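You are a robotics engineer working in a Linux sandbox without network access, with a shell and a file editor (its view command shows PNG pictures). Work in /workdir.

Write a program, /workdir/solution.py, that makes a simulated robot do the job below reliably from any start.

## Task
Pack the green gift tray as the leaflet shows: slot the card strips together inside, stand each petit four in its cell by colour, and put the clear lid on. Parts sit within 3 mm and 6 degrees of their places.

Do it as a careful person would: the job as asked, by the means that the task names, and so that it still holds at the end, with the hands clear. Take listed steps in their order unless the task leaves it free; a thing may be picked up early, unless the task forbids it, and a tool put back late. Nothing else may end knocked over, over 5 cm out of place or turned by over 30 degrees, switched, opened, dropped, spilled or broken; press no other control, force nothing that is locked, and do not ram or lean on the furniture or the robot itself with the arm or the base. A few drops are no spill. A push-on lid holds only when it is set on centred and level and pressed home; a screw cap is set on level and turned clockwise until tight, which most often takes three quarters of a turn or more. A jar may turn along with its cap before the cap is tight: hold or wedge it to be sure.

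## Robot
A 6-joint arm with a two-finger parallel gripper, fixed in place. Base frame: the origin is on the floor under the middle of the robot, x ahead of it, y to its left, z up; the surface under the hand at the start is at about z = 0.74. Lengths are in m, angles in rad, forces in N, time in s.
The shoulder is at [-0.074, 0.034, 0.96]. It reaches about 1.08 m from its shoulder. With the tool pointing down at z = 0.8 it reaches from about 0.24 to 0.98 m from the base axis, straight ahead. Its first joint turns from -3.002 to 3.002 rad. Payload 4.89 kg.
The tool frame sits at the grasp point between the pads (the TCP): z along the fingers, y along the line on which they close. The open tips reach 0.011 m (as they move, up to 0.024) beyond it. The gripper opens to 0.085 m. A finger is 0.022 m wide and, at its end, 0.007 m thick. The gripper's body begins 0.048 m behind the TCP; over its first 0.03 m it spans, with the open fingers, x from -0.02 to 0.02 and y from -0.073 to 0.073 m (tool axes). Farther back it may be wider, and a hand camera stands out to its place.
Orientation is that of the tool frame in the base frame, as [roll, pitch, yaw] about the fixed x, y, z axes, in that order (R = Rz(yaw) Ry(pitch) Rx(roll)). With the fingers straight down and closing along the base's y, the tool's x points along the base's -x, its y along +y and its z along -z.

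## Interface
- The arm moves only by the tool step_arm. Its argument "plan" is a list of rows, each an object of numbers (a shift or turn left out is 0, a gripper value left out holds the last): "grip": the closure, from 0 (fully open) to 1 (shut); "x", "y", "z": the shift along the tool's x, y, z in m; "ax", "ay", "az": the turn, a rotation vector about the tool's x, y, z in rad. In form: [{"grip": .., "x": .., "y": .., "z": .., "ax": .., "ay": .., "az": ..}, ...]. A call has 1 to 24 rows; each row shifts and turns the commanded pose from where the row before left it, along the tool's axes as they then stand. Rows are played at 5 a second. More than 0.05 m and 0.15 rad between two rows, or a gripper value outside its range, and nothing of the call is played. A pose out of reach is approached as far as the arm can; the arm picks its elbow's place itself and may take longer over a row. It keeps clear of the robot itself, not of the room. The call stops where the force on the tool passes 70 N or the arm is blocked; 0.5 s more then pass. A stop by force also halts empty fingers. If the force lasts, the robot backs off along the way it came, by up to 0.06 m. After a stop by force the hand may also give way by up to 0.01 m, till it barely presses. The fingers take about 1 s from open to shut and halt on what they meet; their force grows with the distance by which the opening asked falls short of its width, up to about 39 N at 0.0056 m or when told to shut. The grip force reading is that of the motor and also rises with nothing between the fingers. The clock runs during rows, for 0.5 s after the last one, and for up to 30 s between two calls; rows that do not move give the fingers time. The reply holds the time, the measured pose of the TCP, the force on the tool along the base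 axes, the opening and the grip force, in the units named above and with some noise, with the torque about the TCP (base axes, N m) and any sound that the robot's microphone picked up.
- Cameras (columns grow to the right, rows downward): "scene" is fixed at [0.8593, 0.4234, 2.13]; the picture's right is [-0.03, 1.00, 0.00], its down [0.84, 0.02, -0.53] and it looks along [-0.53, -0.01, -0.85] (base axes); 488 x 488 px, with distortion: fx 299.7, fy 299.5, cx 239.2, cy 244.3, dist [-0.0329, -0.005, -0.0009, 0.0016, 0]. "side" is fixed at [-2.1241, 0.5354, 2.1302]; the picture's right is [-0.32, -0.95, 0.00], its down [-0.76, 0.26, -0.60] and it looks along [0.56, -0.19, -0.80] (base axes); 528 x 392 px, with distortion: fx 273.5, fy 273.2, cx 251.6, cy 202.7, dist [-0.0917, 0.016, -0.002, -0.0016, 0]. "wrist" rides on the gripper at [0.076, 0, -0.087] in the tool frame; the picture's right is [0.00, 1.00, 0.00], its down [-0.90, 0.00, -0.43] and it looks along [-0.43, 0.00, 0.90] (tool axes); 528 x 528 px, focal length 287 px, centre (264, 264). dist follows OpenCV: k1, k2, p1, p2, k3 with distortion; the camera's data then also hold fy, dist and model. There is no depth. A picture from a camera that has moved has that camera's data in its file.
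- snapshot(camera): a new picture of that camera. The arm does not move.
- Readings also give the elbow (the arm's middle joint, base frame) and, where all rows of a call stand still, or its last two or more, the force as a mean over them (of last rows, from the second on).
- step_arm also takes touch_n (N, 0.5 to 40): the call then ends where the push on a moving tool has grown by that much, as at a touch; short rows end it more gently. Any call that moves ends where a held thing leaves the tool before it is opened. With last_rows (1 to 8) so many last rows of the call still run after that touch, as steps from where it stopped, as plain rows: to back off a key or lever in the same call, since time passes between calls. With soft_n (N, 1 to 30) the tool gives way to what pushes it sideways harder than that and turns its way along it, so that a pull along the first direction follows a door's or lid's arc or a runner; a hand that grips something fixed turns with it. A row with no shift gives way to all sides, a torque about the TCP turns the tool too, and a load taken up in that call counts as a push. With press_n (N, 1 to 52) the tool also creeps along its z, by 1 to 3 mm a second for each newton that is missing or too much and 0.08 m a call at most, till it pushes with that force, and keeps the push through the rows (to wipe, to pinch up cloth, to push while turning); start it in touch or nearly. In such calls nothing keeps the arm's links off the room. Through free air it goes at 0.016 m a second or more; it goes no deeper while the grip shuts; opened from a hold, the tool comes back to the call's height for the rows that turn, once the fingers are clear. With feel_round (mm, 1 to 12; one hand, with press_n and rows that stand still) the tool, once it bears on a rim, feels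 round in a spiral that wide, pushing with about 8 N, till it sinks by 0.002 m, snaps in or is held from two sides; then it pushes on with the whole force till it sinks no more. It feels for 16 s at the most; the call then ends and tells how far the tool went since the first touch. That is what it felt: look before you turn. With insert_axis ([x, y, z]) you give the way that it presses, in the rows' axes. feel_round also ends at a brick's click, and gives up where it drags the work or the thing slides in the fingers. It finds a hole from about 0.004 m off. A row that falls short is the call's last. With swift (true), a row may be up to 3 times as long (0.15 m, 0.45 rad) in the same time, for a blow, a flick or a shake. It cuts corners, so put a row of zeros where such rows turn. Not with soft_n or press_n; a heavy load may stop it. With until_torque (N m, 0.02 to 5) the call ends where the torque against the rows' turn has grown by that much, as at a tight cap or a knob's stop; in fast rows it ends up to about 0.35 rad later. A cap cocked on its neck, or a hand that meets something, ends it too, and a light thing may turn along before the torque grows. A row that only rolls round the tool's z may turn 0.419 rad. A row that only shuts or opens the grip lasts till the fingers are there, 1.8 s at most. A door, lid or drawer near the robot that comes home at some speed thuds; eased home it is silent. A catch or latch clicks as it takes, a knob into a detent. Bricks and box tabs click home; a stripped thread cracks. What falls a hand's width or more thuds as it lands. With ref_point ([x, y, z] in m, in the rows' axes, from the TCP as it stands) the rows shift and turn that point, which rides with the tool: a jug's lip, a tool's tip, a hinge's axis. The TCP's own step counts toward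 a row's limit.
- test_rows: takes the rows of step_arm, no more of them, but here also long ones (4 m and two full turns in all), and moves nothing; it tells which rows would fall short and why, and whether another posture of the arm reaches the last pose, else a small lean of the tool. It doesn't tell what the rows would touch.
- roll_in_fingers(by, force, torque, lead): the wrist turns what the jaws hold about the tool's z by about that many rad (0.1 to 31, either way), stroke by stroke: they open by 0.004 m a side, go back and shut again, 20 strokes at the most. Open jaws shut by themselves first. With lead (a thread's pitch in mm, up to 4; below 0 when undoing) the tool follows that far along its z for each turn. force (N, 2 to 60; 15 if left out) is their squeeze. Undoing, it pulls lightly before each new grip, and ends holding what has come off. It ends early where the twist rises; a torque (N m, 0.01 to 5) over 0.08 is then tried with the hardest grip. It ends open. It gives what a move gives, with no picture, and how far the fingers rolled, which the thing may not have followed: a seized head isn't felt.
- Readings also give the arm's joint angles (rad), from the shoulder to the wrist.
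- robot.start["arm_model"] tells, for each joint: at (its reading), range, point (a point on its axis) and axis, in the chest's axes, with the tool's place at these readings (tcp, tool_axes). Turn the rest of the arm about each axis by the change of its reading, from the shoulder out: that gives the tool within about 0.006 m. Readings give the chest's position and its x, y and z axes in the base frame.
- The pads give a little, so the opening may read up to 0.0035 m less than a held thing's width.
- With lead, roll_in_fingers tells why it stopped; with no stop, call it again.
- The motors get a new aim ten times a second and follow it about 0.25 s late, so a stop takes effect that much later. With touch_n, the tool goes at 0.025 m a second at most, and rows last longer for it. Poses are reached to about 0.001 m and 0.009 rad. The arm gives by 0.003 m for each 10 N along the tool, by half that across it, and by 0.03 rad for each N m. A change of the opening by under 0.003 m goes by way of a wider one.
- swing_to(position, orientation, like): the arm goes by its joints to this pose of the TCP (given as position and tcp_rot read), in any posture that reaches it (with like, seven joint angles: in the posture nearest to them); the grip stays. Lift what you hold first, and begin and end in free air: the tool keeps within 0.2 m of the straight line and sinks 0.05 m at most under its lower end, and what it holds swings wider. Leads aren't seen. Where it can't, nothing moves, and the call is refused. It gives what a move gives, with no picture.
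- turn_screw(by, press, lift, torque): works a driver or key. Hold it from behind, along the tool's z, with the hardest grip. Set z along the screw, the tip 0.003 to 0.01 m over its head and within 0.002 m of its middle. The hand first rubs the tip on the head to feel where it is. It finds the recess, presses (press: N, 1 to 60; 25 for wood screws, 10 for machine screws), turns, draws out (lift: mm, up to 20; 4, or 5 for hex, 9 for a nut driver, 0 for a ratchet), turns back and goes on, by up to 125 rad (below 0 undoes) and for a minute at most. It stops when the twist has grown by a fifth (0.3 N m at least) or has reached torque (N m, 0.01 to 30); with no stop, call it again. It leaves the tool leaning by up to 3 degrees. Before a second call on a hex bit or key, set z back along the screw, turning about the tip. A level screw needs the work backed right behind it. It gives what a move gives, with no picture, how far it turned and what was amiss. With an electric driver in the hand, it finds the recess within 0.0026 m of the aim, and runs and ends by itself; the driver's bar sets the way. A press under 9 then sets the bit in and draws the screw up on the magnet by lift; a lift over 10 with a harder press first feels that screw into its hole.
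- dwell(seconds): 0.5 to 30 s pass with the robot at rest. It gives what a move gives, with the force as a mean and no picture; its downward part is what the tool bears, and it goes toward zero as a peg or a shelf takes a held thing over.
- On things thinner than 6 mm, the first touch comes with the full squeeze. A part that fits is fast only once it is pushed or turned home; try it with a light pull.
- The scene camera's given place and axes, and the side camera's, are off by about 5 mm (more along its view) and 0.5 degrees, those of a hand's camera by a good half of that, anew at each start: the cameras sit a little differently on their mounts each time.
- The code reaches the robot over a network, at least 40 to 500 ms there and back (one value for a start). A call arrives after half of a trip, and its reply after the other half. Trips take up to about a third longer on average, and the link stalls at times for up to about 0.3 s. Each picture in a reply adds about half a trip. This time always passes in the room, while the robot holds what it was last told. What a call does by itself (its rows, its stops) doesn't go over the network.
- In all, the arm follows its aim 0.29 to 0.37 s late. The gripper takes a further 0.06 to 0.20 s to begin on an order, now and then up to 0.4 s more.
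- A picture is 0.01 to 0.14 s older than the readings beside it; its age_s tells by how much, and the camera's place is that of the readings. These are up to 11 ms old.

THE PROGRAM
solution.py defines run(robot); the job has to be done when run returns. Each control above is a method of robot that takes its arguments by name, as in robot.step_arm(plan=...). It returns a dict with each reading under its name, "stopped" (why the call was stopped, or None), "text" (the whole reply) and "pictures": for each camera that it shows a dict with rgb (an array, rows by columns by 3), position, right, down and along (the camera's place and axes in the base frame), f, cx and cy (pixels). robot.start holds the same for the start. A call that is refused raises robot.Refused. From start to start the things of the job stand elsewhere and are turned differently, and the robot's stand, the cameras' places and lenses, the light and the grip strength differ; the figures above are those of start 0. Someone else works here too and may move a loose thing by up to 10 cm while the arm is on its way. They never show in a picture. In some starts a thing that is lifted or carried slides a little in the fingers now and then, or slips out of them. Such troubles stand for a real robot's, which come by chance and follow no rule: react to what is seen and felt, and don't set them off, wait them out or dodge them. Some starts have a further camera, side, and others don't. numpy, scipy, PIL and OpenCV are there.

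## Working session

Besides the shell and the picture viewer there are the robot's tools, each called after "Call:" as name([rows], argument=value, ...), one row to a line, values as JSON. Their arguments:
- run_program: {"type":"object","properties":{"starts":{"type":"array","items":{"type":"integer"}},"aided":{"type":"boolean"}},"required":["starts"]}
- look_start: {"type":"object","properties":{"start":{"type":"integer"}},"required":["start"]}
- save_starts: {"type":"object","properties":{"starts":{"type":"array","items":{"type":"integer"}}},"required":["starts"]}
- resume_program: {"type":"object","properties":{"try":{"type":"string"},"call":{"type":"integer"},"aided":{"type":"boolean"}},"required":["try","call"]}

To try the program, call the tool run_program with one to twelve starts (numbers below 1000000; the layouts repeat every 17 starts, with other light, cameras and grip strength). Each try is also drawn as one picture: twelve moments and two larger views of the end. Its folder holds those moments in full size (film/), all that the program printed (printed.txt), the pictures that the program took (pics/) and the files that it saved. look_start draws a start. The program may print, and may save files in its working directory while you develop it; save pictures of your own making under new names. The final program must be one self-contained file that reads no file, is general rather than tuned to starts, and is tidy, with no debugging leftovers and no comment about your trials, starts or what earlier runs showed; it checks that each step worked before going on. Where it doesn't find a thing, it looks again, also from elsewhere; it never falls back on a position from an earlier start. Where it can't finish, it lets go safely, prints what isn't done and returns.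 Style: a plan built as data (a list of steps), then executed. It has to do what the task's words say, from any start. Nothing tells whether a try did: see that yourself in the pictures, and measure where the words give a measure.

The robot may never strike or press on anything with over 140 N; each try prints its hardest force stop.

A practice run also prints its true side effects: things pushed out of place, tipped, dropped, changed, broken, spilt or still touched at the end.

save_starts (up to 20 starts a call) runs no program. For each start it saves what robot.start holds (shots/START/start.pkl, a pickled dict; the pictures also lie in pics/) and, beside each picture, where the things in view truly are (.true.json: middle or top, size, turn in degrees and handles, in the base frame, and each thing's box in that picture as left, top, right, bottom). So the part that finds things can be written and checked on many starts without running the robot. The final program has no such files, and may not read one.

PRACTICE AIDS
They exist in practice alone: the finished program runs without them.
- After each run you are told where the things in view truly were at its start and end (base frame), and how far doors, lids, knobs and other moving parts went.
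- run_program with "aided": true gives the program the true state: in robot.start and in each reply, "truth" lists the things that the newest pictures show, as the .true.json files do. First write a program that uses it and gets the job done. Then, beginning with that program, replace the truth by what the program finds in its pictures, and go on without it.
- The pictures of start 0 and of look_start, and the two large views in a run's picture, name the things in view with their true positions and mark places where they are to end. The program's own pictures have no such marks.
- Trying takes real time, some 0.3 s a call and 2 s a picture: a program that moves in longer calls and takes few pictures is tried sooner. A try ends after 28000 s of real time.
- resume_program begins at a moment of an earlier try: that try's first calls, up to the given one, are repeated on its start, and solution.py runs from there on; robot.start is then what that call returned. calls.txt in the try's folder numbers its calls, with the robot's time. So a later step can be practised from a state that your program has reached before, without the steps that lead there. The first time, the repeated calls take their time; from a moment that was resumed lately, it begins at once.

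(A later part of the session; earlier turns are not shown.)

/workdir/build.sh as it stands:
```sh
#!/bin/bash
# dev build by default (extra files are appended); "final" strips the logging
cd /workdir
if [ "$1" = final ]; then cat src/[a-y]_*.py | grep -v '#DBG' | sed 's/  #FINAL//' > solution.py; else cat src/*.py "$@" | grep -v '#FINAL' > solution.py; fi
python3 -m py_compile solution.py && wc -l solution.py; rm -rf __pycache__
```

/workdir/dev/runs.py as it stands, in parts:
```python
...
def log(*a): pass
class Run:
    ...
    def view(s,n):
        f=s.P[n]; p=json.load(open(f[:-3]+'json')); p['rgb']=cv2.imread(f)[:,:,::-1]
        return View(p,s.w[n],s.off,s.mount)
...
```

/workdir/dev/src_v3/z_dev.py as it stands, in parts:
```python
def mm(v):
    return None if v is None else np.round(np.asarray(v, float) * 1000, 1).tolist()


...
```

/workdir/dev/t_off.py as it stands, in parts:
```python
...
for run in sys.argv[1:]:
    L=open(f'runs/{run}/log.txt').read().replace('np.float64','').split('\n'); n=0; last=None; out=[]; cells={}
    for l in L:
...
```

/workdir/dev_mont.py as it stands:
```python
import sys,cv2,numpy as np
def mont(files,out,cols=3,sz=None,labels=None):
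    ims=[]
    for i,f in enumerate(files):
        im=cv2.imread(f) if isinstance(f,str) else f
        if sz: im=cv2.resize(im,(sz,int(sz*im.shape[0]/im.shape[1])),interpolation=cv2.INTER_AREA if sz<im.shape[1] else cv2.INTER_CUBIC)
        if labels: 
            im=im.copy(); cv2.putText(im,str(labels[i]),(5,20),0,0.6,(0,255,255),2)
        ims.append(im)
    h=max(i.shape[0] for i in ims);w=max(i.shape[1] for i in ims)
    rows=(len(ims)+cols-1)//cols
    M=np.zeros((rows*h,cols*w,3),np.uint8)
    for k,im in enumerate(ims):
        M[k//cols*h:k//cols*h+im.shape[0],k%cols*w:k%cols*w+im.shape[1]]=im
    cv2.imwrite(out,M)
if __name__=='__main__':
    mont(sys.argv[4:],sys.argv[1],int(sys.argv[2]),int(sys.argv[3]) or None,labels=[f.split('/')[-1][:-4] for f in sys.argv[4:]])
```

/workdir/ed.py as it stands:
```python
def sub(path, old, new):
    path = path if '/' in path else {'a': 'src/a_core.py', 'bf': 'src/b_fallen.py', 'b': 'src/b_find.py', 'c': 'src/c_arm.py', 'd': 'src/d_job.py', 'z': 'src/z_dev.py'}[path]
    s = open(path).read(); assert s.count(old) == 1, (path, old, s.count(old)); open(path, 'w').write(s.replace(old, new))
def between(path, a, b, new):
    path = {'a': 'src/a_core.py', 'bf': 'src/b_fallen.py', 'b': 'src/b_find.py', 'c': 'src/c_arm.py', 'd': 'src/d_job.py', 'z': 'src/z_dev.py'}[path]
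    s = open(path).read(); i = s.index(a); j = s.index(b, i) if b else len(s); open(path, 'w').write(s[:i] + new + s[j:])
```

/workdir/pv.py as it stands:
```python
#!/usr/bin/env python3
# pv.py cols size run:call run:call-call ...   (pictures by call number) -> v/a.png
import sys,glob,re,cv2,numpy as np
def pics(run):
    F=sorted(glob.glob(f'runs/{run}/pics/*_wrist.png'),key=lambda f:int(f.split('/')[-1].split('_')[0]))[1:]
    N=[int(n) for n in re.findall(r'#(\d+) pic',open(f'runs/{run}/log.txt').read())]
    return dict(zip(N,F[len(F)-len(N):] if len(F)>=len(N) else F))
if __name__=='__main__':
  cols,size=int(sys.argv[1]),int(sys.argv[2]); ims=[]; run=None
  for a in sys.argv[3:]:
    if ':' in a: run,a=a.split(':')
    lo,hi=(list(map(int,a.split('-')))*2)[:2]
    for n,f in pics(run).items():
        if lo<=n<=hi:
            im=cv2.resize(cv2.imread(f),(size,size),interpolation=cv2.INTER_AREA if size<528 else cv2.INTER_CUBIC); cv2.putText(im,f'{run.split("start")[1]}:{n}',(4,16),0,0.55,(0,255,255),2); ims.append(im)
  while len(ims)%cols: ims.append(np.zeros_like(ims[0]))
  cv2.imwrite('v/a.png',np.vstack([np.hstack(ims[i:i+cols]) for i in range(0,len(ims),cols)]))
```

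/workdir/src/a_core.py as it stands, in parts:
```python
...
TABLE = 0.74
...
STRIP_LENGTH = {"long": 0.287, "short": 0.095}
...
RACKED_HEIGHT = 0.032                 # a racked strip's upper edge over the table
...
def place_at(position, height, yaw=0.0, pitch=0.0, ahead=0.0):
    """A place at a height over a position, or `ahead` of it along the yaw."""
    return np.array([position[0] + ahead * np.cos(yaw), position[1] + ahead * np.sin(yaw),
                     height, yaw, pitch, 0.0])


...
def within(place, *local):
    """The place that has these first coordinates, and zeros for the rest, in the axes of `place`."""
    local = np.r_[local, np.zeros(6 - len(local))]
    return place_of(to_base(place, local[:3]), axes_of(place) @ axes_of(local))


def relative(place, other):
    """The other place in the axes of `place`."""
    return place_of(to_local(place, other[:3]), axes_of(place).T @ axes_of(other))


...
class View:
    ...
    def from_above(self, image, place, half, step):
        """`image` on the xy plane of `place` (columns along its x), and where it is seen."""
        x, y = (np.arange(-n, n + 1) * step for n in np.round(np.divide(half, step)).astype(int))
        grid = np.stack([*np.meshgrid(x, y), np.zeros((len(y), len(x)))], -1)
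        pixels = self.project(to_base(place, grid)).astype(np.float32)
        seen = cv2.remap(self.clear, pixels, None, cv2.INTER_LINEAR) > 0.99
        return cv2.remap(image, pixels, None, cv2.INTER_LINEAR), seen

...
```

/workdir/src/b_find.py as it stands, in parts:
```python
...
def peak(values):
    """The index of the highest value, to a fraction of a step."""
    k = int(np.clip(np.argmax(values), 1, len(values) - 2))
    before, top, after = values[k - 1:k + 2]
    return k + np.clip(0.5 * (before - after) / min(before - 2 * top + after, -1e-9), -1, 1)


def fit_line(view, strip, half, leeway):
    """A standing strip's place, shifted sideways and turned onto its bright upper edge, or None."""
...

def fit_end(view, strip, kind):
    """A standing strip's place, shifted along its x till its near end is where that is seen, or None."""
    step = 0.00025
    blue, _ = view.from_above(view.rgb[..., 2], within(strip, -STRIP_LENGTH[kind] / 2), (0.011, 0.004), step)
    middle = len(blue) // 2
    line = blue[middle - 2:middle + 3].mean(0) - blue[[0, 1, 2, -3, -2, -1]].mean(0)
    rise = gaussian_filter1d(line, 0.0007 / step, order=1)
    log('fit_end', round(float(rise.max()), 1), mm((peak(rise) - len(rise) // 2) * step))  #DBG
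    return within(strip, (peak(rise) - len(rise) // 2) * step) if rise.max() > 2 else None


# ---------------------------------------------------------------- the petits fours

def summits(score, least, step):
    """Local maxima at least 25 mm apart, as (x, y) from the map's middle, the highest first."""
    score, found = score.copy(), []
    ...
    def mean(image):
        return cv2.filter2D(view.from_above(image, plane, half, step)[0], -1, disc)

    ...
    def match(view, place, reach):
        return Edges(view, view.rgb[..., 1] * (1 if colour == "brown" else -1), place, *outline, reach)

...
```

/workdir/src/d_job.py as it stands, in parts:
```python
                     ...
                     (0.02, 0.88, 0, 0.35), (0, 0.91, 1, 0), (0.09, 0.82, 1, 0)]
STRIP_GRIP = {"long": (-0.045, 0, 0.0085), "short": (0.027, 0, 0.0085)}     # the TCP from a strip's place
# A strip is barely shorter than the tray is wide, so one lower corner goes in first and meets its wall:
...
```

View /workdir/v/a.png

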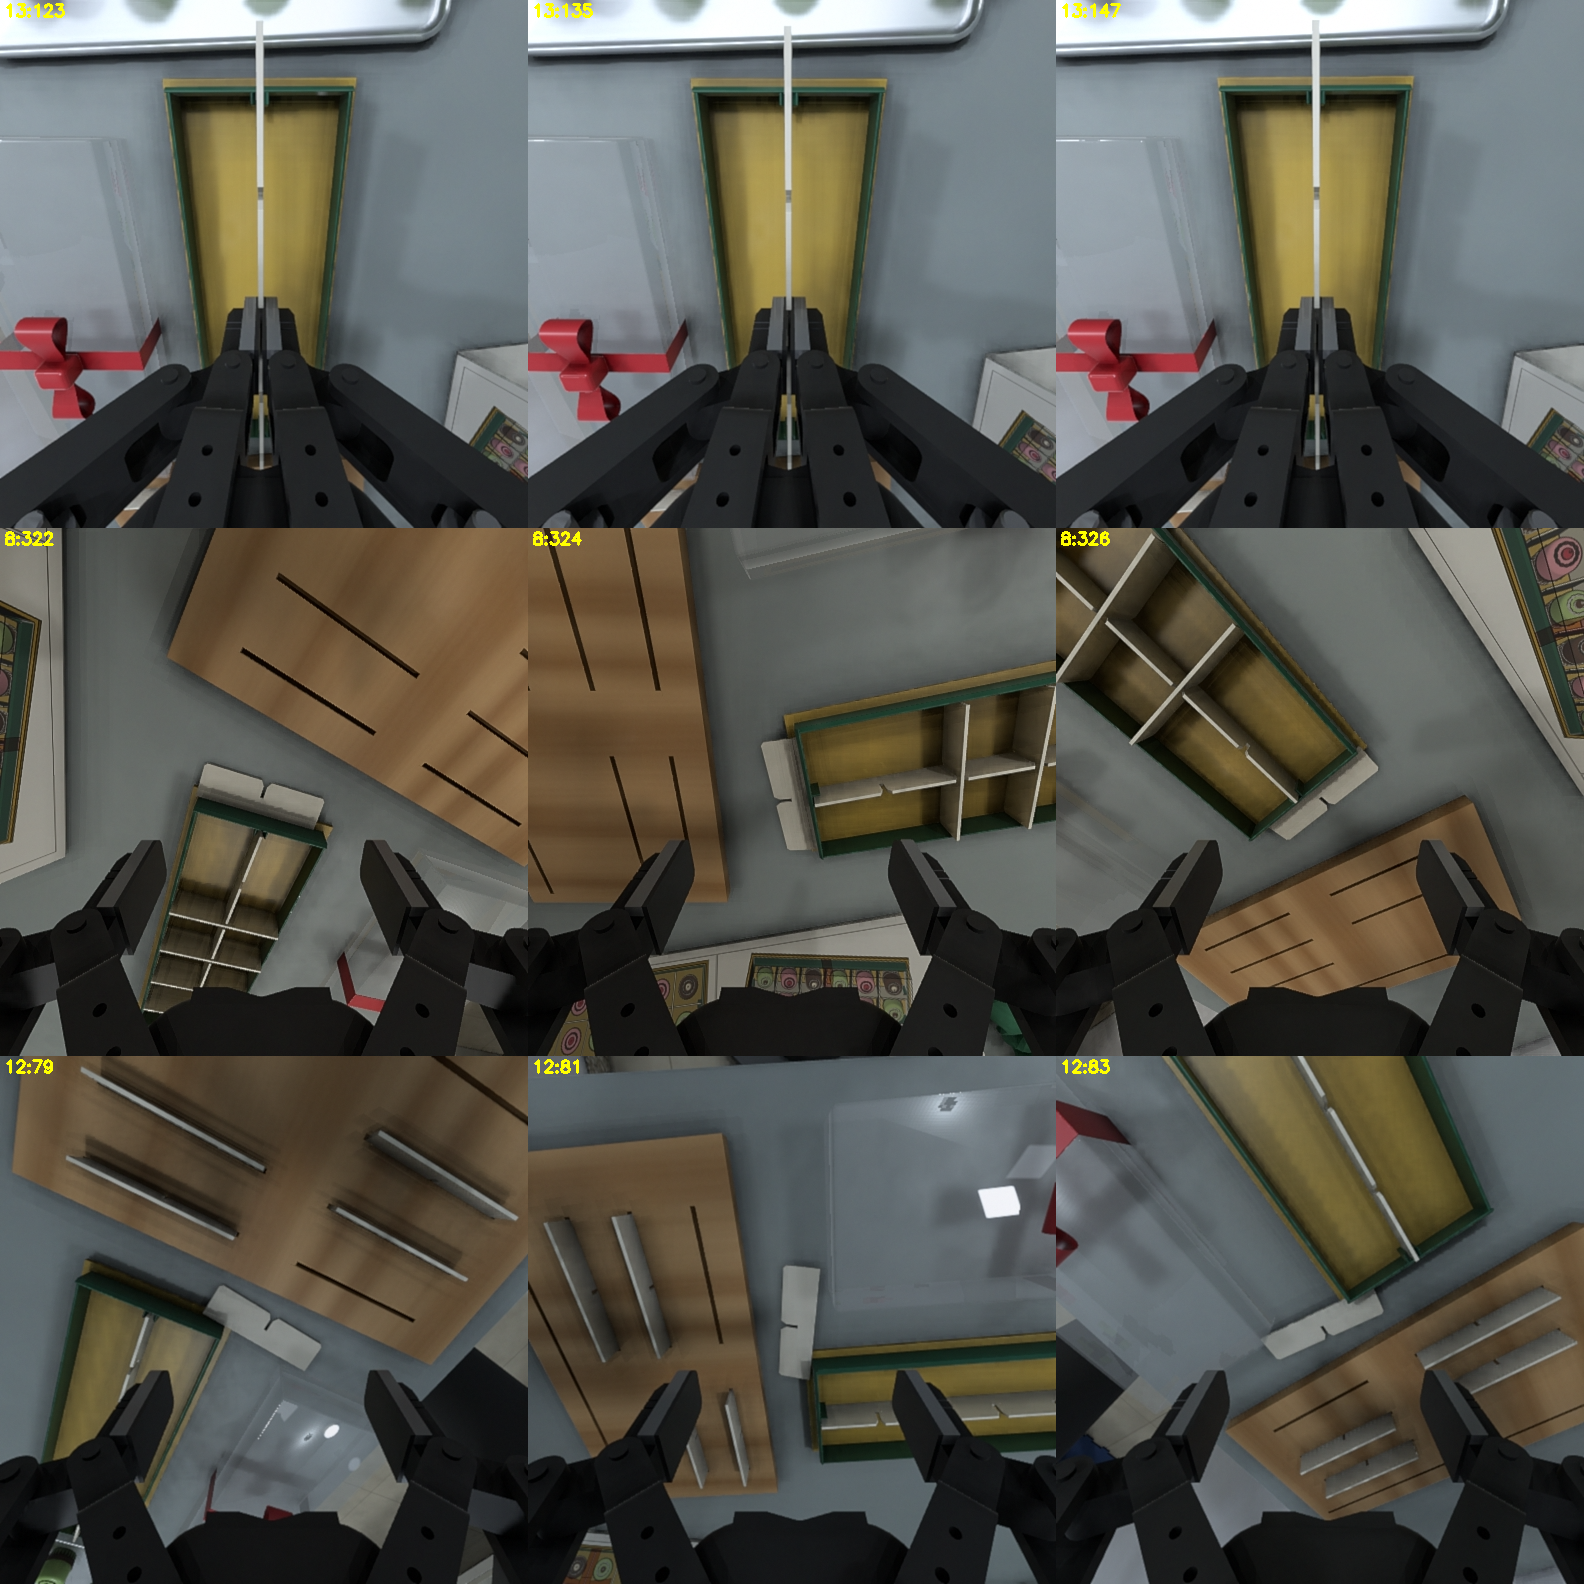

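```bash
cd /workdir && awk '/#326 pic/,/#353 /' runs/028_start8/log.txt | cut -c1-210 | grep -v 'pic$' | head -50; echo; awk '/#83 pic/,/#95 /' runs/028_start12/log.txt | cut -c1-210 | head -30
```

```text
slots 0.951 0.22
slots 0.028 -0.22
fit 3 short [611.3, 366.6, 744.4] [-135.0, -0.0, 77.0] up [-0.69, 0.69, 0.22] 0.17314834952160427
  #327 t723.0 n3  [610.1, 386.1, 850.9] [-3.142, -0.002, 1.63] F [-0.3, 0.1, -0.2] T [-0.01, -0.02, -0.01] w 0.0362 0.0 mean force: [-0.06, -0.03, 0.16]
  #328 t728.5 n24  [590.3, 343.4, 793.6] [3.14, 0.112, -2.351] F [-0.9, -0.5, -0.7] T [0.03, -0.01, 0.04] w 0.0362 0.1 mean force: [0.46, -0.15, -0.09]
  #329 t732.3 n15 {'touch_n': 2.5} [592.2, 346.2, 767.7] [3.14, 0.112, -2.351] F [0.6, 0.6, 0.4] T [0.04, -0.01, -0.01] w 0.0362 0.6 stopped in row 15: the force on the tool changed by as much as was asked; the
take short [591.9, 346.9, 768.3, 792.1, -111.5, -0.0] 0.036 left 2.5
  #330 t733.6 n3  [591.9, 346.5, 767.7] [3.14, 0.112, -2.351] F [0.3, -0.6, 2.7] T [0.02, 0.05, 0.0] w 0.0362 0.1 mean force: [0.59, -0.96, 2.66]
  #331 t735.7 n3  [591.9, 347.6, 771.2] [3.138, 0.112, -2.353] F [-2.4, 1.9, 10.1] T [-0.05, 0.1, -0.12] w 0.0031 30.5 mean force: [-1.99, 1.53, 8.29]
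  #332 t738.0 n3  [591.9, 347.6, 771.3] [3.14, 0.112, -2.353] F [-0.7, -0.6, 0.1] T [0.0, 0.01, 0.01] w 0.0359 0.1 mean force: [-0.01, 0.0, 0.04]
TROUBLE the fingers did not get the short one
==== tidy
  #333 t740.0 n7  [591.2, 347.9, 849.9] [3.14, 0.112, -2.353] F [0.2, 1.0, -0.1] T [-0.01, 0.0, 0.0] w 0.0359 0.0 mean force: [-0.38, 0.12, -0.08]
==== slot in the short strip at 96 mm
  #334 t742.5 n9  [656.8, 226.5, 1049.7] [-3.142, 0.0, -2.548] F [0.0, -0.2, 0.2] T [0.01, -0.02, 0.0] w 0.0359 0.1 mean force: [-0.58, -0.21, 0.52]
fit_rack 1.0
rack [641.5, 216.6, 590.5] 
  #336 t744.9 n3  [656.7, 226.6, 1049.7] [-3.142, 0.0, -2.548] F [0.0, 0.9, 0.8] T [0.0, 0.01, 0.02] w 0.0849 0.0 mean force: [0.12, -0.02, 0.11]
  #337 t749.4 n19  [578.5, 400.5, 949.1] [3.14, 0.005, -0.354] F [-0.9, 0.5, -0.5] T [-0.01, -0.02, -0.03] w 0.0849 0.0 mean force: [-0.2, 0.28, -0.33]
  #339 t753.9 n19  [545.6, 395.0, 949.1] [-3.138, 0.003, -2.459] F [0.2, -0.6, 0.0] T [0.04, -0.01, -0.03] w 0.0849 0.0 mean force: [-0.1, -0.09, 0.2]
  #341 t758.5 n19  [558.0, 427.5, 950.0] [3.14, 0.002, 1.726] F [-0.8, 0.0, 0.3] T [-0.01, -0.01, 0.0] w 0.0849 0.1 mean force: [-0.01, 0.18, -0.18]
slots 0.065 -0.01
slots 0.935 0.01
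fit 3 short [625.3, 354.0, 742.7] [44.0, 1.0, -89.0] up [-0.7, 0.72, 0.01] 0.17323817407261877
  #343 t766.7 n24  [623.2, 366.4, 874.5] [3.138, 0.0, -1.503] F [0.5, -0.6, -0.4] T [0.03, 0.0, 0.0] w 0.0849 0.1 
  #344 t769.4 n10  [643.2, 343.8, 849.6] [-3.142, 0.004, -0.478] F [-0.2, -0.3, -0.1] T [0.02, -0.01, 0.03] w 0.0849 0.1 mean force: [0.14, -0.17, -0.22]
  #346 t773.9 n19  [608.0, 342.9, 849.5] [3.14, 0.003, -2.583] F [0.2, 0.1, 0.1] T [0.0, -0.01, -0.01] w 0.0849 0.0 mean force: [0.07, -0.15, -0.28]
  #348 t778.5 n19  [624.0, 372.9, 849.2] [-3.142, 0.003, 1.602] F [-0.1, 0.0, -0.3] T [0.03, 0.02, -0.01] w 0.0849 0.1 mean force: [0.02, 0.15, 0.07]
slots 0.031 -0.21
slots 0.894 0.21
fit 3 short [625.2, 353.9, 743.9] [44.0, 0.0, -78.0] up [-0.68, 0.7, 0.21] 0.20630917979004582
  #350 t784.8 n3  [624.1, 372.8, 849.2] [3.141, 0.004, 1.604] F [0.6, 0.1, 0.0] T [0.01, 0.0, -0.02] w 0.0304 0.1 mean force: [-0.03, -0.09, 0.03]
  #351 t790.3 n24  [630.2, 357.4, 792.9] [-3.142, 0.113, -2.372] F [0.6, -0.7, 0.3] T [0.02, -0.02, 0.03] w 0.0304 0.0 mean force: [0.24, -0.2, -0.2]
  #352 t791.8 n15 {'touch_n': 2.5} [630.2, 357.9, 788.2] [-3.142, 0.113, -2.372] F [0.9, -0.2, 0.5] T [-0.04, 0.01, -0.03] w 0.0304 0.1 stopped in row 4: the force on the tool changed by as much as was asked; t
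take short [631.2, 359.8, 767.5, 769.6, -111.7, 0.0] 0.03 left 23.8
TROUBLE the fingers met something on the way down
==== tidy
  #353 t793.6 n6  [628.3, 357.5, 850.8] [-3.141, 0.114, -2.374] F [0.3, 0.3, 0.0] T [0.0, -0.04, -0.01] w 0.0304 0.0 mean force: [-0.2, 0.11, 0.1]

  #83 pic
slots 0.009 -0.16
slots 0.722 0.16
fit 3 short [406.7, 317.8, 743.0] [-141.0, -0.0, 81.0] up [-0.62, 0.77, 0.16] 0.20476949552062904
  #84 t195.6 n3  [403.2, 335.9, 852.4] [-3.14, 0.004, 1.787] F [-1.1, 0.4, 0.2] T [0.0, -0.01, 0.02] w 0.0333 0.0 mean force: [0.09, 0.15, -0.02]
  #85 t201.1 n22  [411.1, 318.9, 795.6] [-3.141, 0.119, -2.454] F [-0.4, 0.2, -0.3] T [0.03, 0.01, -0.02] w 0.0333 0.1 mean force: [0.69, 0.22, -0.34]
  #86 t205.1 n15 {'touch_n': 2.5} [413.7, 322.4, 767.0] [-3.141, 0.119, -2.454] F [0.2, -0.1, -0.6] T [0.02, -0.01, 0.02] w 0.0333 0.0 
  feel [0.4, -0.8, 3.3, 3.6, 0.3, -0.6]
take short [413.1, 323.0, 766.6, 684.0, -119.3, 0.0] 0.033 left 0.0
  #87 t206.7 n3  [413.6, 322.4, 765.9] [-3.141, 0.119, -2.454] F [0.0, -0.8, 1.1] T [0.01, -0.03, 0.01] w 0.0333 0.1 mean force: [-0.22, 0.04, 0.41]
  #88 t208.9 n3  [412.9, 324.1, 772.8] [-3.14, 0.119, -2.456] F [-6.3, 3.6, 18.3] T [-0.2, 0.11, -0.11] w 0.0091 42.4 mean force: [-5.6, 2.98, 12.95]
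  #89 t212.7 n3  [414.2, 322.8, 779.4] [-3.129, 0.119, -2.452] F [0.3, 0.5, 0.7] T [-0.03, -0.01, -0.04] w 0.0327 0.0 mean force: [-0.29, 0.63, 1.51]
TROUBLE the fingers did not get the short one
==== tidy
  #90 t215.1 n7  [412.4, 320.1, 851.5] [-3.141, 0.117, -2.454] F [0.1, -0.3, -0.5] T [-0.02, 0.02, 0.08] w 0.0327 0.1 mean force: [-0.91, -0.17, 0.4]
==== slot in the short strip at -96 mm
  #91 t217.7 n8  [523.6, 266.6, 1050.6] [-3.138, 0.001, -2.323] F [0.0, 0.4, -0.1] T [-0.01, -0.01, -0.01] w 0.0327 0.0 mean force: [-0.19, -0.22, 0.67]
  #92 pic
fit_rack 1.0
rack [511.9, 255.7, 820.6] ssss
  #93 t220.8 n3  [523.6, 266.7, 1050.5] [-3.138, 0.001, -2.323] F [-0.1, 1.0, 0.5] T [0.0, 0.01, 0.01] w 0.085 0.1 mean force: [0.05, 0.11, 0.04]
  #94 t225.6 n19  [413.5, 359.6, 952.0] [3.14, -0.005, -0.206] F [0.6, 0.0, 0.4] T [-0.03, 0.0, 0.0] w 0.085 0.1 mean force: [0.14, -0.03, 0.1]
  #95 pic
```

```bash
cd /workdir && awk '/#112 /,/#150 /' runs/028_start13/log.txt | cut -c1-200 | head -70
```

```text
  #112 t315.4 n24  [592.2, 78.0, 849.8] [-2.789, 0.003, -2.26] F [-0.3, 0.9, -1.1] T [0.0, 0.01, 0.0] w 0.0135 0.0 
  #113 t317.3 n5  [591.9, 77.7, 799.2] [-2.789, 0.003, -2.262] F [0.2, -0.7, -0.2] T [0.0, -0.02, 0.0] w 0.0135 0.1 mean force: [0.13, -0.17, 0.04]
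  #114 t319.8 n8 {'touch_n': 2.5} [599.5, 71.8, 772.5] [-2.789, 0.003, -2.262] F [0.2, 0.3, -0.7] T [-0.01, -0.02, 0.01] w 0.0135 0.0 
  feel [-2.1, 0.6, 0.1, -7.2, -2.5, -6.9]
take long [601.6, 71.2, 772.4, 886.8, -0.5, -345.7] 0.014 left 0.0
  #115 t321.9 n3  [600.6, 71.2, 776.1] [-2.782, 0.007, -2.264] F [2.4, -3.1, 8.4] T [-0.18, -0.19, 0.01] w 0.0035 28.9 mean force: [1.67, -1.94, 4.75]
  #116 t324.2 n7  [599.5, 72.2, 792.9] [-2.794, 0.005, -2.262] F [-0.3, 0.3, 0.1] T [0.0, 0.01, 0.03] w 0.0021 26.5 mean force: [0.03, 0.13, 0.1]
  #117 t327.2 n11  [676.0, 81.7, 804.0] [3.141, 0.005, -2.262] F [0.5, -0.6, -0.4] T [-0.01, 0.04, -0.02] w 0.0021 26.7 mean force: [0.66, 0.19, -0.44]
  #118 t330.9 n17 {'touch_n': 2} [675.6, 81.3, 780.8] [3.141, 0.005, -2.262] F [-0.1, 0.1, -0.8] T [0.01, -0.01, -0.01] w 0.0021 26.8 stopped in row 15: the force on the tool changed by as much as was
set_down -2.5
  #119 t333.0 n3  [675.6, 81.4, 780.7] [3.141, 0.007, -2.262] F [0.0, 0.4, 0.4] T [0.01, 0.0, 0.01] w 0.0062 0.1 mean force: [0.13, -0.07, -0.15]
  #120 t336.9 n15  [720.3, 136.2, 774.6] [3.141, 0.007, -2.262] F [-0.6, -0.1, 0.8] T [0.0, 0.0, -0.02] w 0.0062 0.0 mean force: [-0.18, 0.0, 0.34]
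  #121 t339.0 n3  [720.3, 136.2, 774.6] [-3.142, 0.005, -2.262] F [-0.1, 0.6, -0.2] T [-0.01, -0.04, -0.02] w 0.002 27.0 mean force: [0.12, -0.17, -0.1]
  #122 t344.9 n24  [431.9, 532.0, 853.5] [3.14, 0.002, 2.325] F [0.0, -0.1, 0.7] T [0.01, 0.04, -0.03] w 0.002 27.4 mean force: [-0.39, 0.49, -0.07]
  #123 pic
fit_tray 0.83 24 91
tray [0.8, -1.2, -2.1]
fit_end 18.0 -1.7
  #124 t346.9 n4  [432.9, 531.0, 820.0] [3.14, -0.022, 2.323] F [-0.7, 0.3, 0.3] T [-0.01, 0.02, -0.01] w 0.002 27.0 mean force: [0.32, 0.24, -0.54]
  #125 t350.0 n11 {'touch_n': 5} [432.4, 531.9, 799.4] [3.14, -0.022, 2.323] F [0.8, 0.5, 0.7] T [-0.01, 0.02, 0.02] w 0.002 26.8 
  #126 t351.5 n3 {'touch_n': 5} [435.2, 529.0, 799.2] [3.14, -0.022, 2.323] F [-0.4, 0.3, -0.3] T [0.02, 0.02, -0.01] w 0.002 27.0 
  #127 t353.1 n3 {'touch_n': 5} [435.2, 529.5, 796.6] [-3.141, -0.009, 2.325] F [0.0, 0.4, 1.0] T [0.07, 0.07, 0.0] w 0.002 26.6 stopped in row 3: the force on the tool changed by as much as was asked
short_of 17.9
  #128 t358.8 n24  [720.1, 137.3, 796.1] [-3.131, 0.009, -2.26] F [0.2, -0.1, -0.1] T [0.0, -0.02, 0.01] w 0.002 27.0 
  #129 t359.9 n1  [720.1, 137.2, 796.2] [-3.14, 0.009, -2.26] F [-0.5, -0.5, -0.1] T [-0.01, -0.01, 0.0] w 0.002 26.8 mean force: [0.0, 0.37, -0.25]
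  #130 t363.4 n17 {'touch_n': 2} [721.0, 136.7, 774.6] [-3.138, 0.012, -2.26] F [0.8, 0.5, 0.5] T [0.08, -0.03, -0.02] w 0.002 26.9 stopped in row 14: the force on the tool changed by as much as was a
set_down 0.0
  #131 t365.5 n3  [720.9, 136.8, 774.5] [-3.14, 0.012, -2.26] F [-0.2, -0.3, 0.4] T [-0.02, 0.01, -0.01] w 0.0065 0.1 mean force: [-0.13, 0.08, 0.19]
  #132 t367.0 n3  [720.2, 136.3, 774.7] [-3.14, 0.003, -2.26] F [0.1, 0.1, 0.3] T [-0.04, 0.0, -0.01] w 0.0065 0.0 mean force: [-0.37, 0.01, -0.05]
  #133 t368.9 n3  [720.2, 136.3, 774.7] [-3.14, 0.003, -2.26] F [-1.0, 1.0, -0.2] T [-0.04, 0.04, 0.03] w 0.0021 27.0 mean force: [0.14, -0.02, 0.02]
  #134 t374.5 n24  [431.3, 532.7, 851.0] [3.142, 0.003, 2.328] F [0.1, -0.1, 0.0] T [-0.04, 0.02, 0.01] w 0.0021 26.9 mean force: [-0.55, 0.17, -0.22]
  #135 pic
fit_tray 0.82 24 87
tray [-0.1, 0.4, -0.6]
fit_end 18.5 -1.9
  #136 t376.7 n4  [431.9, 532.4, 817.4] [3.14, -0.024, 2.326] F [0.3, 0.7, 0.3] T [0.03, 0.0, 0.01] w 0.0021 26.7 mean force: [0.06, 0.22, -0.26]
  #137 t379.8 n11 {'touch_n': 5} [433.0, 532.1, 797.7] [3.14, -0.024, 2.326] F [-0.8, -0.3, -0.1] T [-0.01, -0.02, 0.01] w 0.0021 27.0 
  #138 t381.2 n3 {'touch_n': 5} [435.4, 529.0, 798.0] [3.14, -0.024, 2.326] F [0.0, 0.0, 0.5] T [0.02, -0.02, -0.01] w 0.0021 27.0 
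  #139 t382.8 n3 {'touch_n': 5} [435.5, 529.1, 795.6] [3.142, -0.009, 2.327] F [-0.1, -0.3, -0.9] T [0.01, 0.0, 0.03] w 0.0021 26.8 stopped in row 3: the force on the tool changed by as much as was as
short_of 17.2
  #140 t388.5 n24  [720.6, 136.2, 796.3] [-3.136, 0.0, -2.262] F [-0.4, 0.6, -0.3] T [0.0, 0.01, 0.02] w 0.0021 27.0 
  #141 t389.5 n1  [720.6, 136.2, 796.4] [-3.136, 0.0, -2.262] F [0.1, -0.3, 0.2] T [0.0, -0.01, -0.01] w 0.0021 27.3 mean force: [-0.04, -0.28, 0.04]
  #142 t391.2 n17 {'touch_n': 2} [720.7, 136.5, 792.7] [-3.136, 0.007, -2.262] F [0.8, -1.1, 0.6] T [0.05, -0.02, 0.0] w 0.0021 26.6 stopped in row 5: the force on the tool changed by as much as was a
set_down 18.0
  #143 t392.7 n3  [720.7, 136.6, 792.7] [-3.136, 0.007, -2.262] F [-0.9, 0.3, -0.3] T [-0.02, 0.0, 0.01] w 0.007 0.0 mean force: [-0.17, -0.06, 0.25]
  #144 t394.8 n6  [720.1, 135.7, 774.3] [-3.136, 0.007, -2.262] F [0.4, 0.2, 0.4] T [0.01, -0.01, 0.02] w 0.007 0.0 mean force: [0.0, -0.21, -0.08]
  #145 t396.6 n3  [720.2, 135.8, 774.4] [-3.138, -0.002, -2.262] F [0.9, -0.6, -0.2] T [0.04, -0.04, -0.02] w 0.0021 26.9 mean force: [-0.12, -0.01, 0.17]
  #146 t402.3 n24  [431.8, 531.7, 851.5] [3.138, 0.0, 2.321] F [-0.1, 0.2, 0.4] T [-0.01, 0.02, -0.01] w 0.0021 26.9 mean force: [-0.41, 0.38, -0.05]
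  #147 pic
fit_tray 0.82 24 88
tray [0.1, -0.1, 1.0]
fit_end 16.2 -2.6
  #148 t404.4 n4  [432.4, 531.6, 818.5] [3.136, -0.028, 2.323] F [-0.5, -0.4, -0.6] T [-0.01, -0.01, 0.04] w 0.0021 27.0 mean force: [0.08, -0.22, -0.06]
  #149 t407.5 n11 {'touch_n': 5} [433.8, 531.3, 797.9] [3.136, -0.028, 2.323] F [0.1, 0.2, -0.4] T [0.01, 0.01, -0.01] w 0.0021 27.2 
  #150 t409.0 n3 {'touch_n': 5} [436.4, 528.4, 797.8] [3.136, -0.028, 2.323] F [0.0, -0.3, -0.2] T [0.0, -0.01, 0.03] w 0.0021 26.8 
```

```bash
cd /workdir && cat dev/t_pinch.py | head -60; cat dev/t_strips.py | head -50; ls dev; ls runs | wc -l; df -h . | tail -1
```

```text
exec(open('dev/runs.py').read())
def state(run, call):
    f=open(f'runs/{run}/states.pkl','rb'); S=[]
    try:
        while 1: S.append(pickle.load(f))
    except EOFError: pass
    n,j,a=[s for s in S if s[0]<=call][-1]
    job,arm=Job.__new__(Job),Arm.__new__(Arm); vars(job).update(j); vars(arm).update(a); job.arm=arm; job.table=Block(*job.table)
    return job
if __name__=='__main__':
  job=state('016_start4',116)
  strip=np.r_[0.5354,0.1672,0.7476,np.radians([-130,0,61])]
  B=job.blocks()
  print(mm(relative(job.rack,strip)))
  for g in list(face_grips('short',strip,1,0.3))[:30]:
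    r=[room(g,[b]) for b in B]; print(mm(relative(job.rack,g.pose)), np.argmin(r), mm(min(r)), len(B))
# offline test of fallen-strip fits on all logged 3-view and 1-view sets
import sys
__name__='x'
exec(open('dev/t_pinch.py').read())
from multiprocessing import Pool
def truths(run):
    T={}
    try:
        f=open(f'runs/{run}/truth.pkl','rb')
        while 1:
            n,t=pickle.load(f); T[n]=t
    except (EOFError,FileNotFoundError): pass
    return T
def cases(run,most=4):
    R=Run(run); out=[]; 
    for n,l in R.notes:
        m=re.match(r'fit 3 (long|short) (\[[^\]]*\])',l)
        if m:
            calls=[c for c in R.P if c<=n][-3:]
            out.append((run,m.group(1),calls,l))
    return out[:most]
def racked_from_truth(job,t):
    out=[]
    for x in t:
        if 'card strip' in x['name'] and x.get('tilt',0)==0 and abs(x['foot_top_z'][0]-0.746)<0.0015 and job.on_rack(np.r_[x['centre'],0,0,0]):
            out.append((x['name'].split()[0],np.r_[x['centre'][:2],0.772,np.radians(x['yaw']),0,0]))
    return out
def draw(view,kind,place):
    im=view.rgb[:,:,::-1].astype(np.uint8).copy(); h=STRIP_LENGTH[kind]/2
    c=view.project(to_base(place,[(-h,0,.013),(h,0,.013),(h,0,-.013),(-h,0,-.013)]))
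    cv2.polylines(im,[(c*16).astype(np.int32)],True,(255,0,0),1,cv2.LINE_AA,4)
    cv2.line(im,tuple((c[0]*16).astype(int)),tuple((c[1]*16).astype(int)),(0,0,255),1,cv2.LINE_AA,4)
    return im
def one(case):
    run,kind,calls,l=case
    R=Run(run); job=state(run,calls[0]); T=truths(run)
    views=[R.view(c) for c in calls]
    for v in views: v.table=job.table
    t=sum([T.get(c,[]) for c in calls],[])
    allt=sum([T[c] for c in T if calls[0]-8<c<=calls[-1]],[])
    if T: job.racked=racked_from_truth(job,allt)
    spot=np.mean([to_base(v.pose,[0.02,0,0]) for v in views],0); reach=0.12 if kind=='long' else 0.04
    t0=time.time(); LL=[]; globals()['log']=lambda *a: LL.append(round(float(a[1]),2))
    place,score=fit_fallen(views,kind,job.known_things(kind),np.r_[spot,0,0,0],reach)
    dt=time.time()-t0
    cand=[x for x in allt if x['name']==kind+' card strip' and not any(apart(x['centre'],b.place)<0.004 for b in job.known_things(kind))]
    tr=min(cand,key=lambda x:apart(x['centre'],place),default=None)
    txt=f"{run[1:]}:{calls[0]} {kind} score {score:.3f} old {float(l.split()[-1]):.3f} ang {np.degrees(place[3:]).round()} t{dt:.0f}"
    if tr: txt+=f" err {mm(place[:3]-tr['centre'])} yaw {tr['yaw']} tilt {tr.get('tilt')} spot-off {mm(apart(spot,tr['centre']))}"
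    return txt+f' {LL}',[draw(v,kind,place) for v in views]
base.py
brown.pkl
crop.py
data.py
ex1.py
ex2.py
ex3.py
ex4.py
ex5.py
fit1.py
fit2.py
fit3.py
fit4.py
fit5.py
gm.py
lay.py
lib.py
mounts.pkl
resume.py
runs.py
src_v1
src_v2
src_v3
t_c.py
t_c2.py
t_ev.py
t_find.py
t_fs.py
t_g.py
t_geo.py
t_hand.py
t_lay.py
t_lid.py
t_m2.py
t_mask.py
t_off.py
t_p1.py
t_p2.py
t_p3.py
t_p4.py
t_p5.py
t_pinch.py
t_ring.py
t_s.py
t_s2.py
t_s3.py
t_sight.py
t_strips.py
t_tab.py
t_tab2.py
t_tray.py
t_wall.py
x15.npy
x_arm.py
x_cfg.py
x_chaos.py
x_flat.py
x_lid.py
x_one.py
x_stop.py
72
/dev/vda        252G  3.7G   78G   5% /
```

```bash
cd /workdir && cat dev/runs.py && cat > dev/t_end.py <<'E'
# offline test of fit_end on all logged in-hand / in-rack pictures
import sys
__name__='x'
exec(open('dev/t_pinch.py').read())
def cases(run):
    R=Run(run); out=[]; kind=None; prev=None
    L=open(f'runs/{run}/log.txt').read().split('\n'); n=0; intray=False
    for l in L:
        m=re.match(r'  #(\d+) pic',l)
        if m: n=int(m.group(1)); intray=False
        m=re.match(r'==== slot in the (\w+)',l)
        if m: kind=m.group(1)
        if l.startswith('tray '): intray=True
        if l.startswith('fit_end') and intray and len(l.split())==3: out.append((R,run,n,kind,float(l.split()[2])))
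    return out
def crop(R,n,kind):
    v=R.view(n); strip=within(v.pose,*(-np.array(STRIP_GRIP[kind])))
    return v,strip
if __name__=='x' and sys.argv[1:]:
  ims=[]
  for run in sys.argv[1:]:
    for R,run,n,kind,old in cases(run):
        if kind!='long': continue
        v,strip=crop(R,n,kind)
        im,_=v.from_above(v.rgb,within(strip,-STRIP_LENGTH[kind]/2),(0.011,0.004),0.00025)
        im=cv2.resize(im[:,:,::-1].astype(np.uint8),None,fx=4,fy=4,interpolation=cv2.INTER_CUBIC)
        x=int((44+old/0.25+0.5)*4); cv2.line(im,(x,0),(x,30),(0,0,255),1); cv2.putText(im,f'{run}:{n}',(2,125),0,0.5,(0,255,255),1)
        ims.append(im)
  while len(ims)%4: ims.append(ims[0]*0)
  cv2.imwrite('v/a.png',np.vstack([np.hstack(ims[i:i+4]) for i in range(0,len(ims),4)]))
E
./build.sh >/dev/null; ls runs | tr '\n' ' '; python3 dev/t_end.py $(ls runs | grep -E '^0(1[3-9]|2[0-9])' | while read r; do [ -f runs/$r/states.pkl ] && echo $r; done | tail -32)
```

```text
import sys,re,json,glob,pickle,time,numpy as np,cv2
sys.path.insert(0,'.'); sys.path.insert(0,'dev')
from pv import pics
from dev_mont import mont
np.set_printoptions(suppress=True,linewidth=200)
exec(''.join(open(f).read() for f in sorted(glob.glob('src/[a-y]_*.py'))))
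def mm(v): return None if v is None else np.round(np.asarray(v,float)*1000,1).tolist()
def log(*a): pass
class Run:
    def __init__(s,name):
        s.name=name; s.P=pics(name); s.L=open(f'runs/{name}/log.txt').read().split('\n')
        o=[l for l in s.L if l.startswith('offset')]
        if o: s.off=np.array(eval(o[0][7:]))/1e3
        else:
            d=pickle.load(open(f'runs/{name}/start.pkl','rb')); p=json.load(open(f'runs/{name}/pics/000_wrist.json'))
            s.off=np.array(p['position'])-Rotation.from_euler('xyz',d['tcp_rot']).as_matrix()@CAMERA_AT-d['position']
        s.mount=np.zeros(6); s.w={}; s.notes=[]; w=0.085; n=0
        for l in s.L:
            m=re.match(r'  #(\d+) ',l)
            if m:
                n=int(m.group(1)); k=re.search(r' w (-?[\d.]+) ',l)
                if k: w=float(k.group(1))
                s.w[n]=w
            else: s.notes.append((n,l))
            if l.startswith('mount'):
                a=re.findall(r'\[[^\]]*\]',l); s.mount=np.array(eval(a[0]))/1e3; s.tray=np.array(eval(a[1]))/1e3
    def view(s,n):
        f=s.P[n]; p=json.load(open(f[:-3]+'json')); p['rgb']=cv2.imread(f)[:,:,::-1]
        return View(p,s.w[n],s.off,s.mount)
    def after(s,n,k=0): return [m for m in s.P if m>n][k]
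002_start1 003_start15 004_start15 005_start15 006_start0 006_start1 006_start2 006_start3 007_start10 007_start11 007_start12 007_start13 007_start14 007_start16 007_start4 007_start5 007_start6 007_start7 007_start8 007_start9 008_start14 009_start4 009_start9 010_start0 010_start1 010_start2 010_start3 010_start4 010_start9 011_start0 011_start18 011_start21 011_start26 012_start18 013_start35 013_start37 013_start40 013_start45 014_start37 015_start37 016_start1 016_start2 016_start3 016_start4 016_start9 017_start4 018_start4 019_start4 020_start4 021_start4 022_start4 023_start4 024_start10 024_start11 024_start5 024_start6 024_start7 024_start8 025_start10 025_start11 025_start5 025_start6 025_start7 025_start8 026_start7 027_start8 028_start10 028_start11 028_start12 028_start13 028_start7 028_start8 
```

View /workdir/v/a.png

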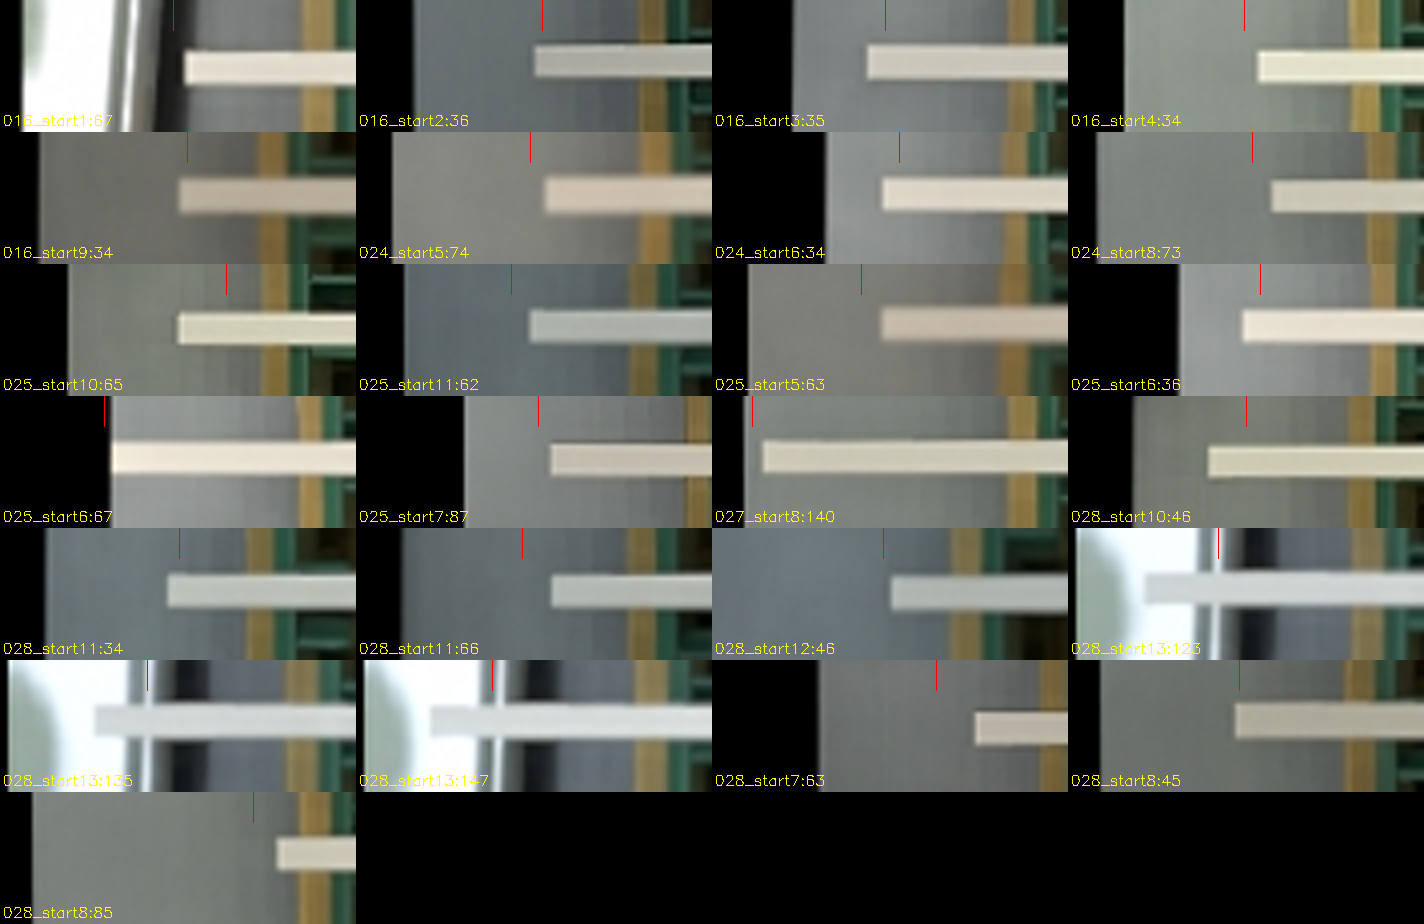

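```bash
cd /workdir && cp -r src dev/src_v4 && python3 - <<'E'
from ed import *
between('b','def fit_end(','# ---------------------------------------------------------------- the petits','''def fit_end(view, strip, kind):
    """A standing strip's place, shifted along its x till its near end is where that is seen, or None."""
    step, inward = 0.00025, 0.005
    rgb, _ = view.from_above(view.rgb, within(strip, inward - STRIP_LENGTH[kind] / 2), (0.025, 0.004), step)
    middle = len(rgb) // 2
    line, sides = rgb[middle - 2:middle + 3].mean(0), rgb[[0, 1, 2, -3, -2, -1]].mean(0)
    card = np.median(line[-50:], 0)
    as_sides, as_card = (np.linalg.norm(line - other, axis=1) for other in (sides, card))
    is_card = (as_sides - as_card) / (as_sides + as_card + 10)
    end = peak(-np.cumsum(is_card)) + 0.5
    log('fit_end', round(float(is_card[int(end):].mean()), 2), mm(inward + (end - len(line) // 2) * step))  #DBG
    return within(strip, inward + (end - len(line) // 2) * step) if is_card[int(end):].mean() > 0.3 else None


''')
sub('d','"long": (-0.045, 0, 0.0085)','"long": (-0.054, 0, 0.0085)')
E
cat > dev/t_end2.py <<'E'
import sys; sys.argv=sys.argv[:1]
exec(open('dev/t_end.py').read())
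import os
def old_end(view, strip, kind):
    step = 0.00025
    blue, _ = view.from_above(view.rgb[..., 2], within(strip, -STRIP_LENGTH[kind] / 2), (0.011, 0.004), step)
    middle = len(blue) // 2
    line = blue[middle - 2:middle + 3].mean(0) - blue[[0, 1, 2, -3, -2, -1]].mean(0)
    rise = gaussian_filter1d(line, 0.0007 / step, order=1)
    return (peak(rise) - len(rise) // 2) * step
G={"long": (-0.045, 0, 0.0085), "short": (0.027, 0, 0.0085)}
D={}
for run in sorted(os.listdir('runs')):
    if run<'010': continue
    try: R=Run(run)
    except Exception as e: continue
    n=0; kind=None
    for l in R.L:
        m=re.match(r'  #(\d+) pic',l)
        if m: n=int(m.group(1)); intray=False
        m=re.match(r'==== slot in the (\w+)',l)
        if m: kind=m.group(1)
        if l.startswith('tray '): intray=True
        if l.startswith('fit_end') and kind and n in R.P:
            v=R.view(n); strip=within(v.pose,*(-np.array(G[kind])))
            if not intray:
                strip=place_at(strip,TABLE+RACKED_HEIGHT,strip[3]); piece=G[kind][0]-G['short'][0]
                s=fit_line(v,within(strip,piece),0.0475,0.01)
                if s is None: continue
                strip=within(s,-piece)
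            LL=[]; log=lambda *a: LL.append(a)
            new=fit_end(v,strip,kind); o=old_end(v,strip,kind)
            d=None if new is None else relative(strip,new)[0]-o
            D.setdefault((kind,intray),[]).append((np.nan if d is None else d*1e3,LL[0][1]))
            if d is None or abs(d)>0.0004 or LL[0][1]<0.5: print(run,n,kind,intray,LL,mm(o))
for k,v in D.items(): v=np.array(v); print(k,len(v),np.nanmedian(v[:,0]).round(2),np.nanpercentile(v[:,0],[5,95]).round(2),np.percentile(v[:,1],[0,5,50]))
E
python3 dev/t_end2.py
```

```text
024_start8 86 short False [('fit_end', 0.89, 4.4)] 3.9
028_start13 123 long True [('fit_end', 0.86, -6.3)] -0.9
028_start13 135 long True [('fit_end', 0.87, -5.1)] -1.0
028_start13 147 long True [('fit_end', 0.89, -6.5)] -1.3
('long', False) 34 -0.02 [-0.07  0.02] [0.85 0.85 0.89]
('long', True) 35 -0.01 [-4.43  0.06] [0.78  0.824 0.89 ]
('short', False) 98 0.12 [-0.    0.23] [0.77   0.8085 0.89  ]
('short', True) 96 0.03 [-0.1   0.09] [0.81 0.85 0.88]
```

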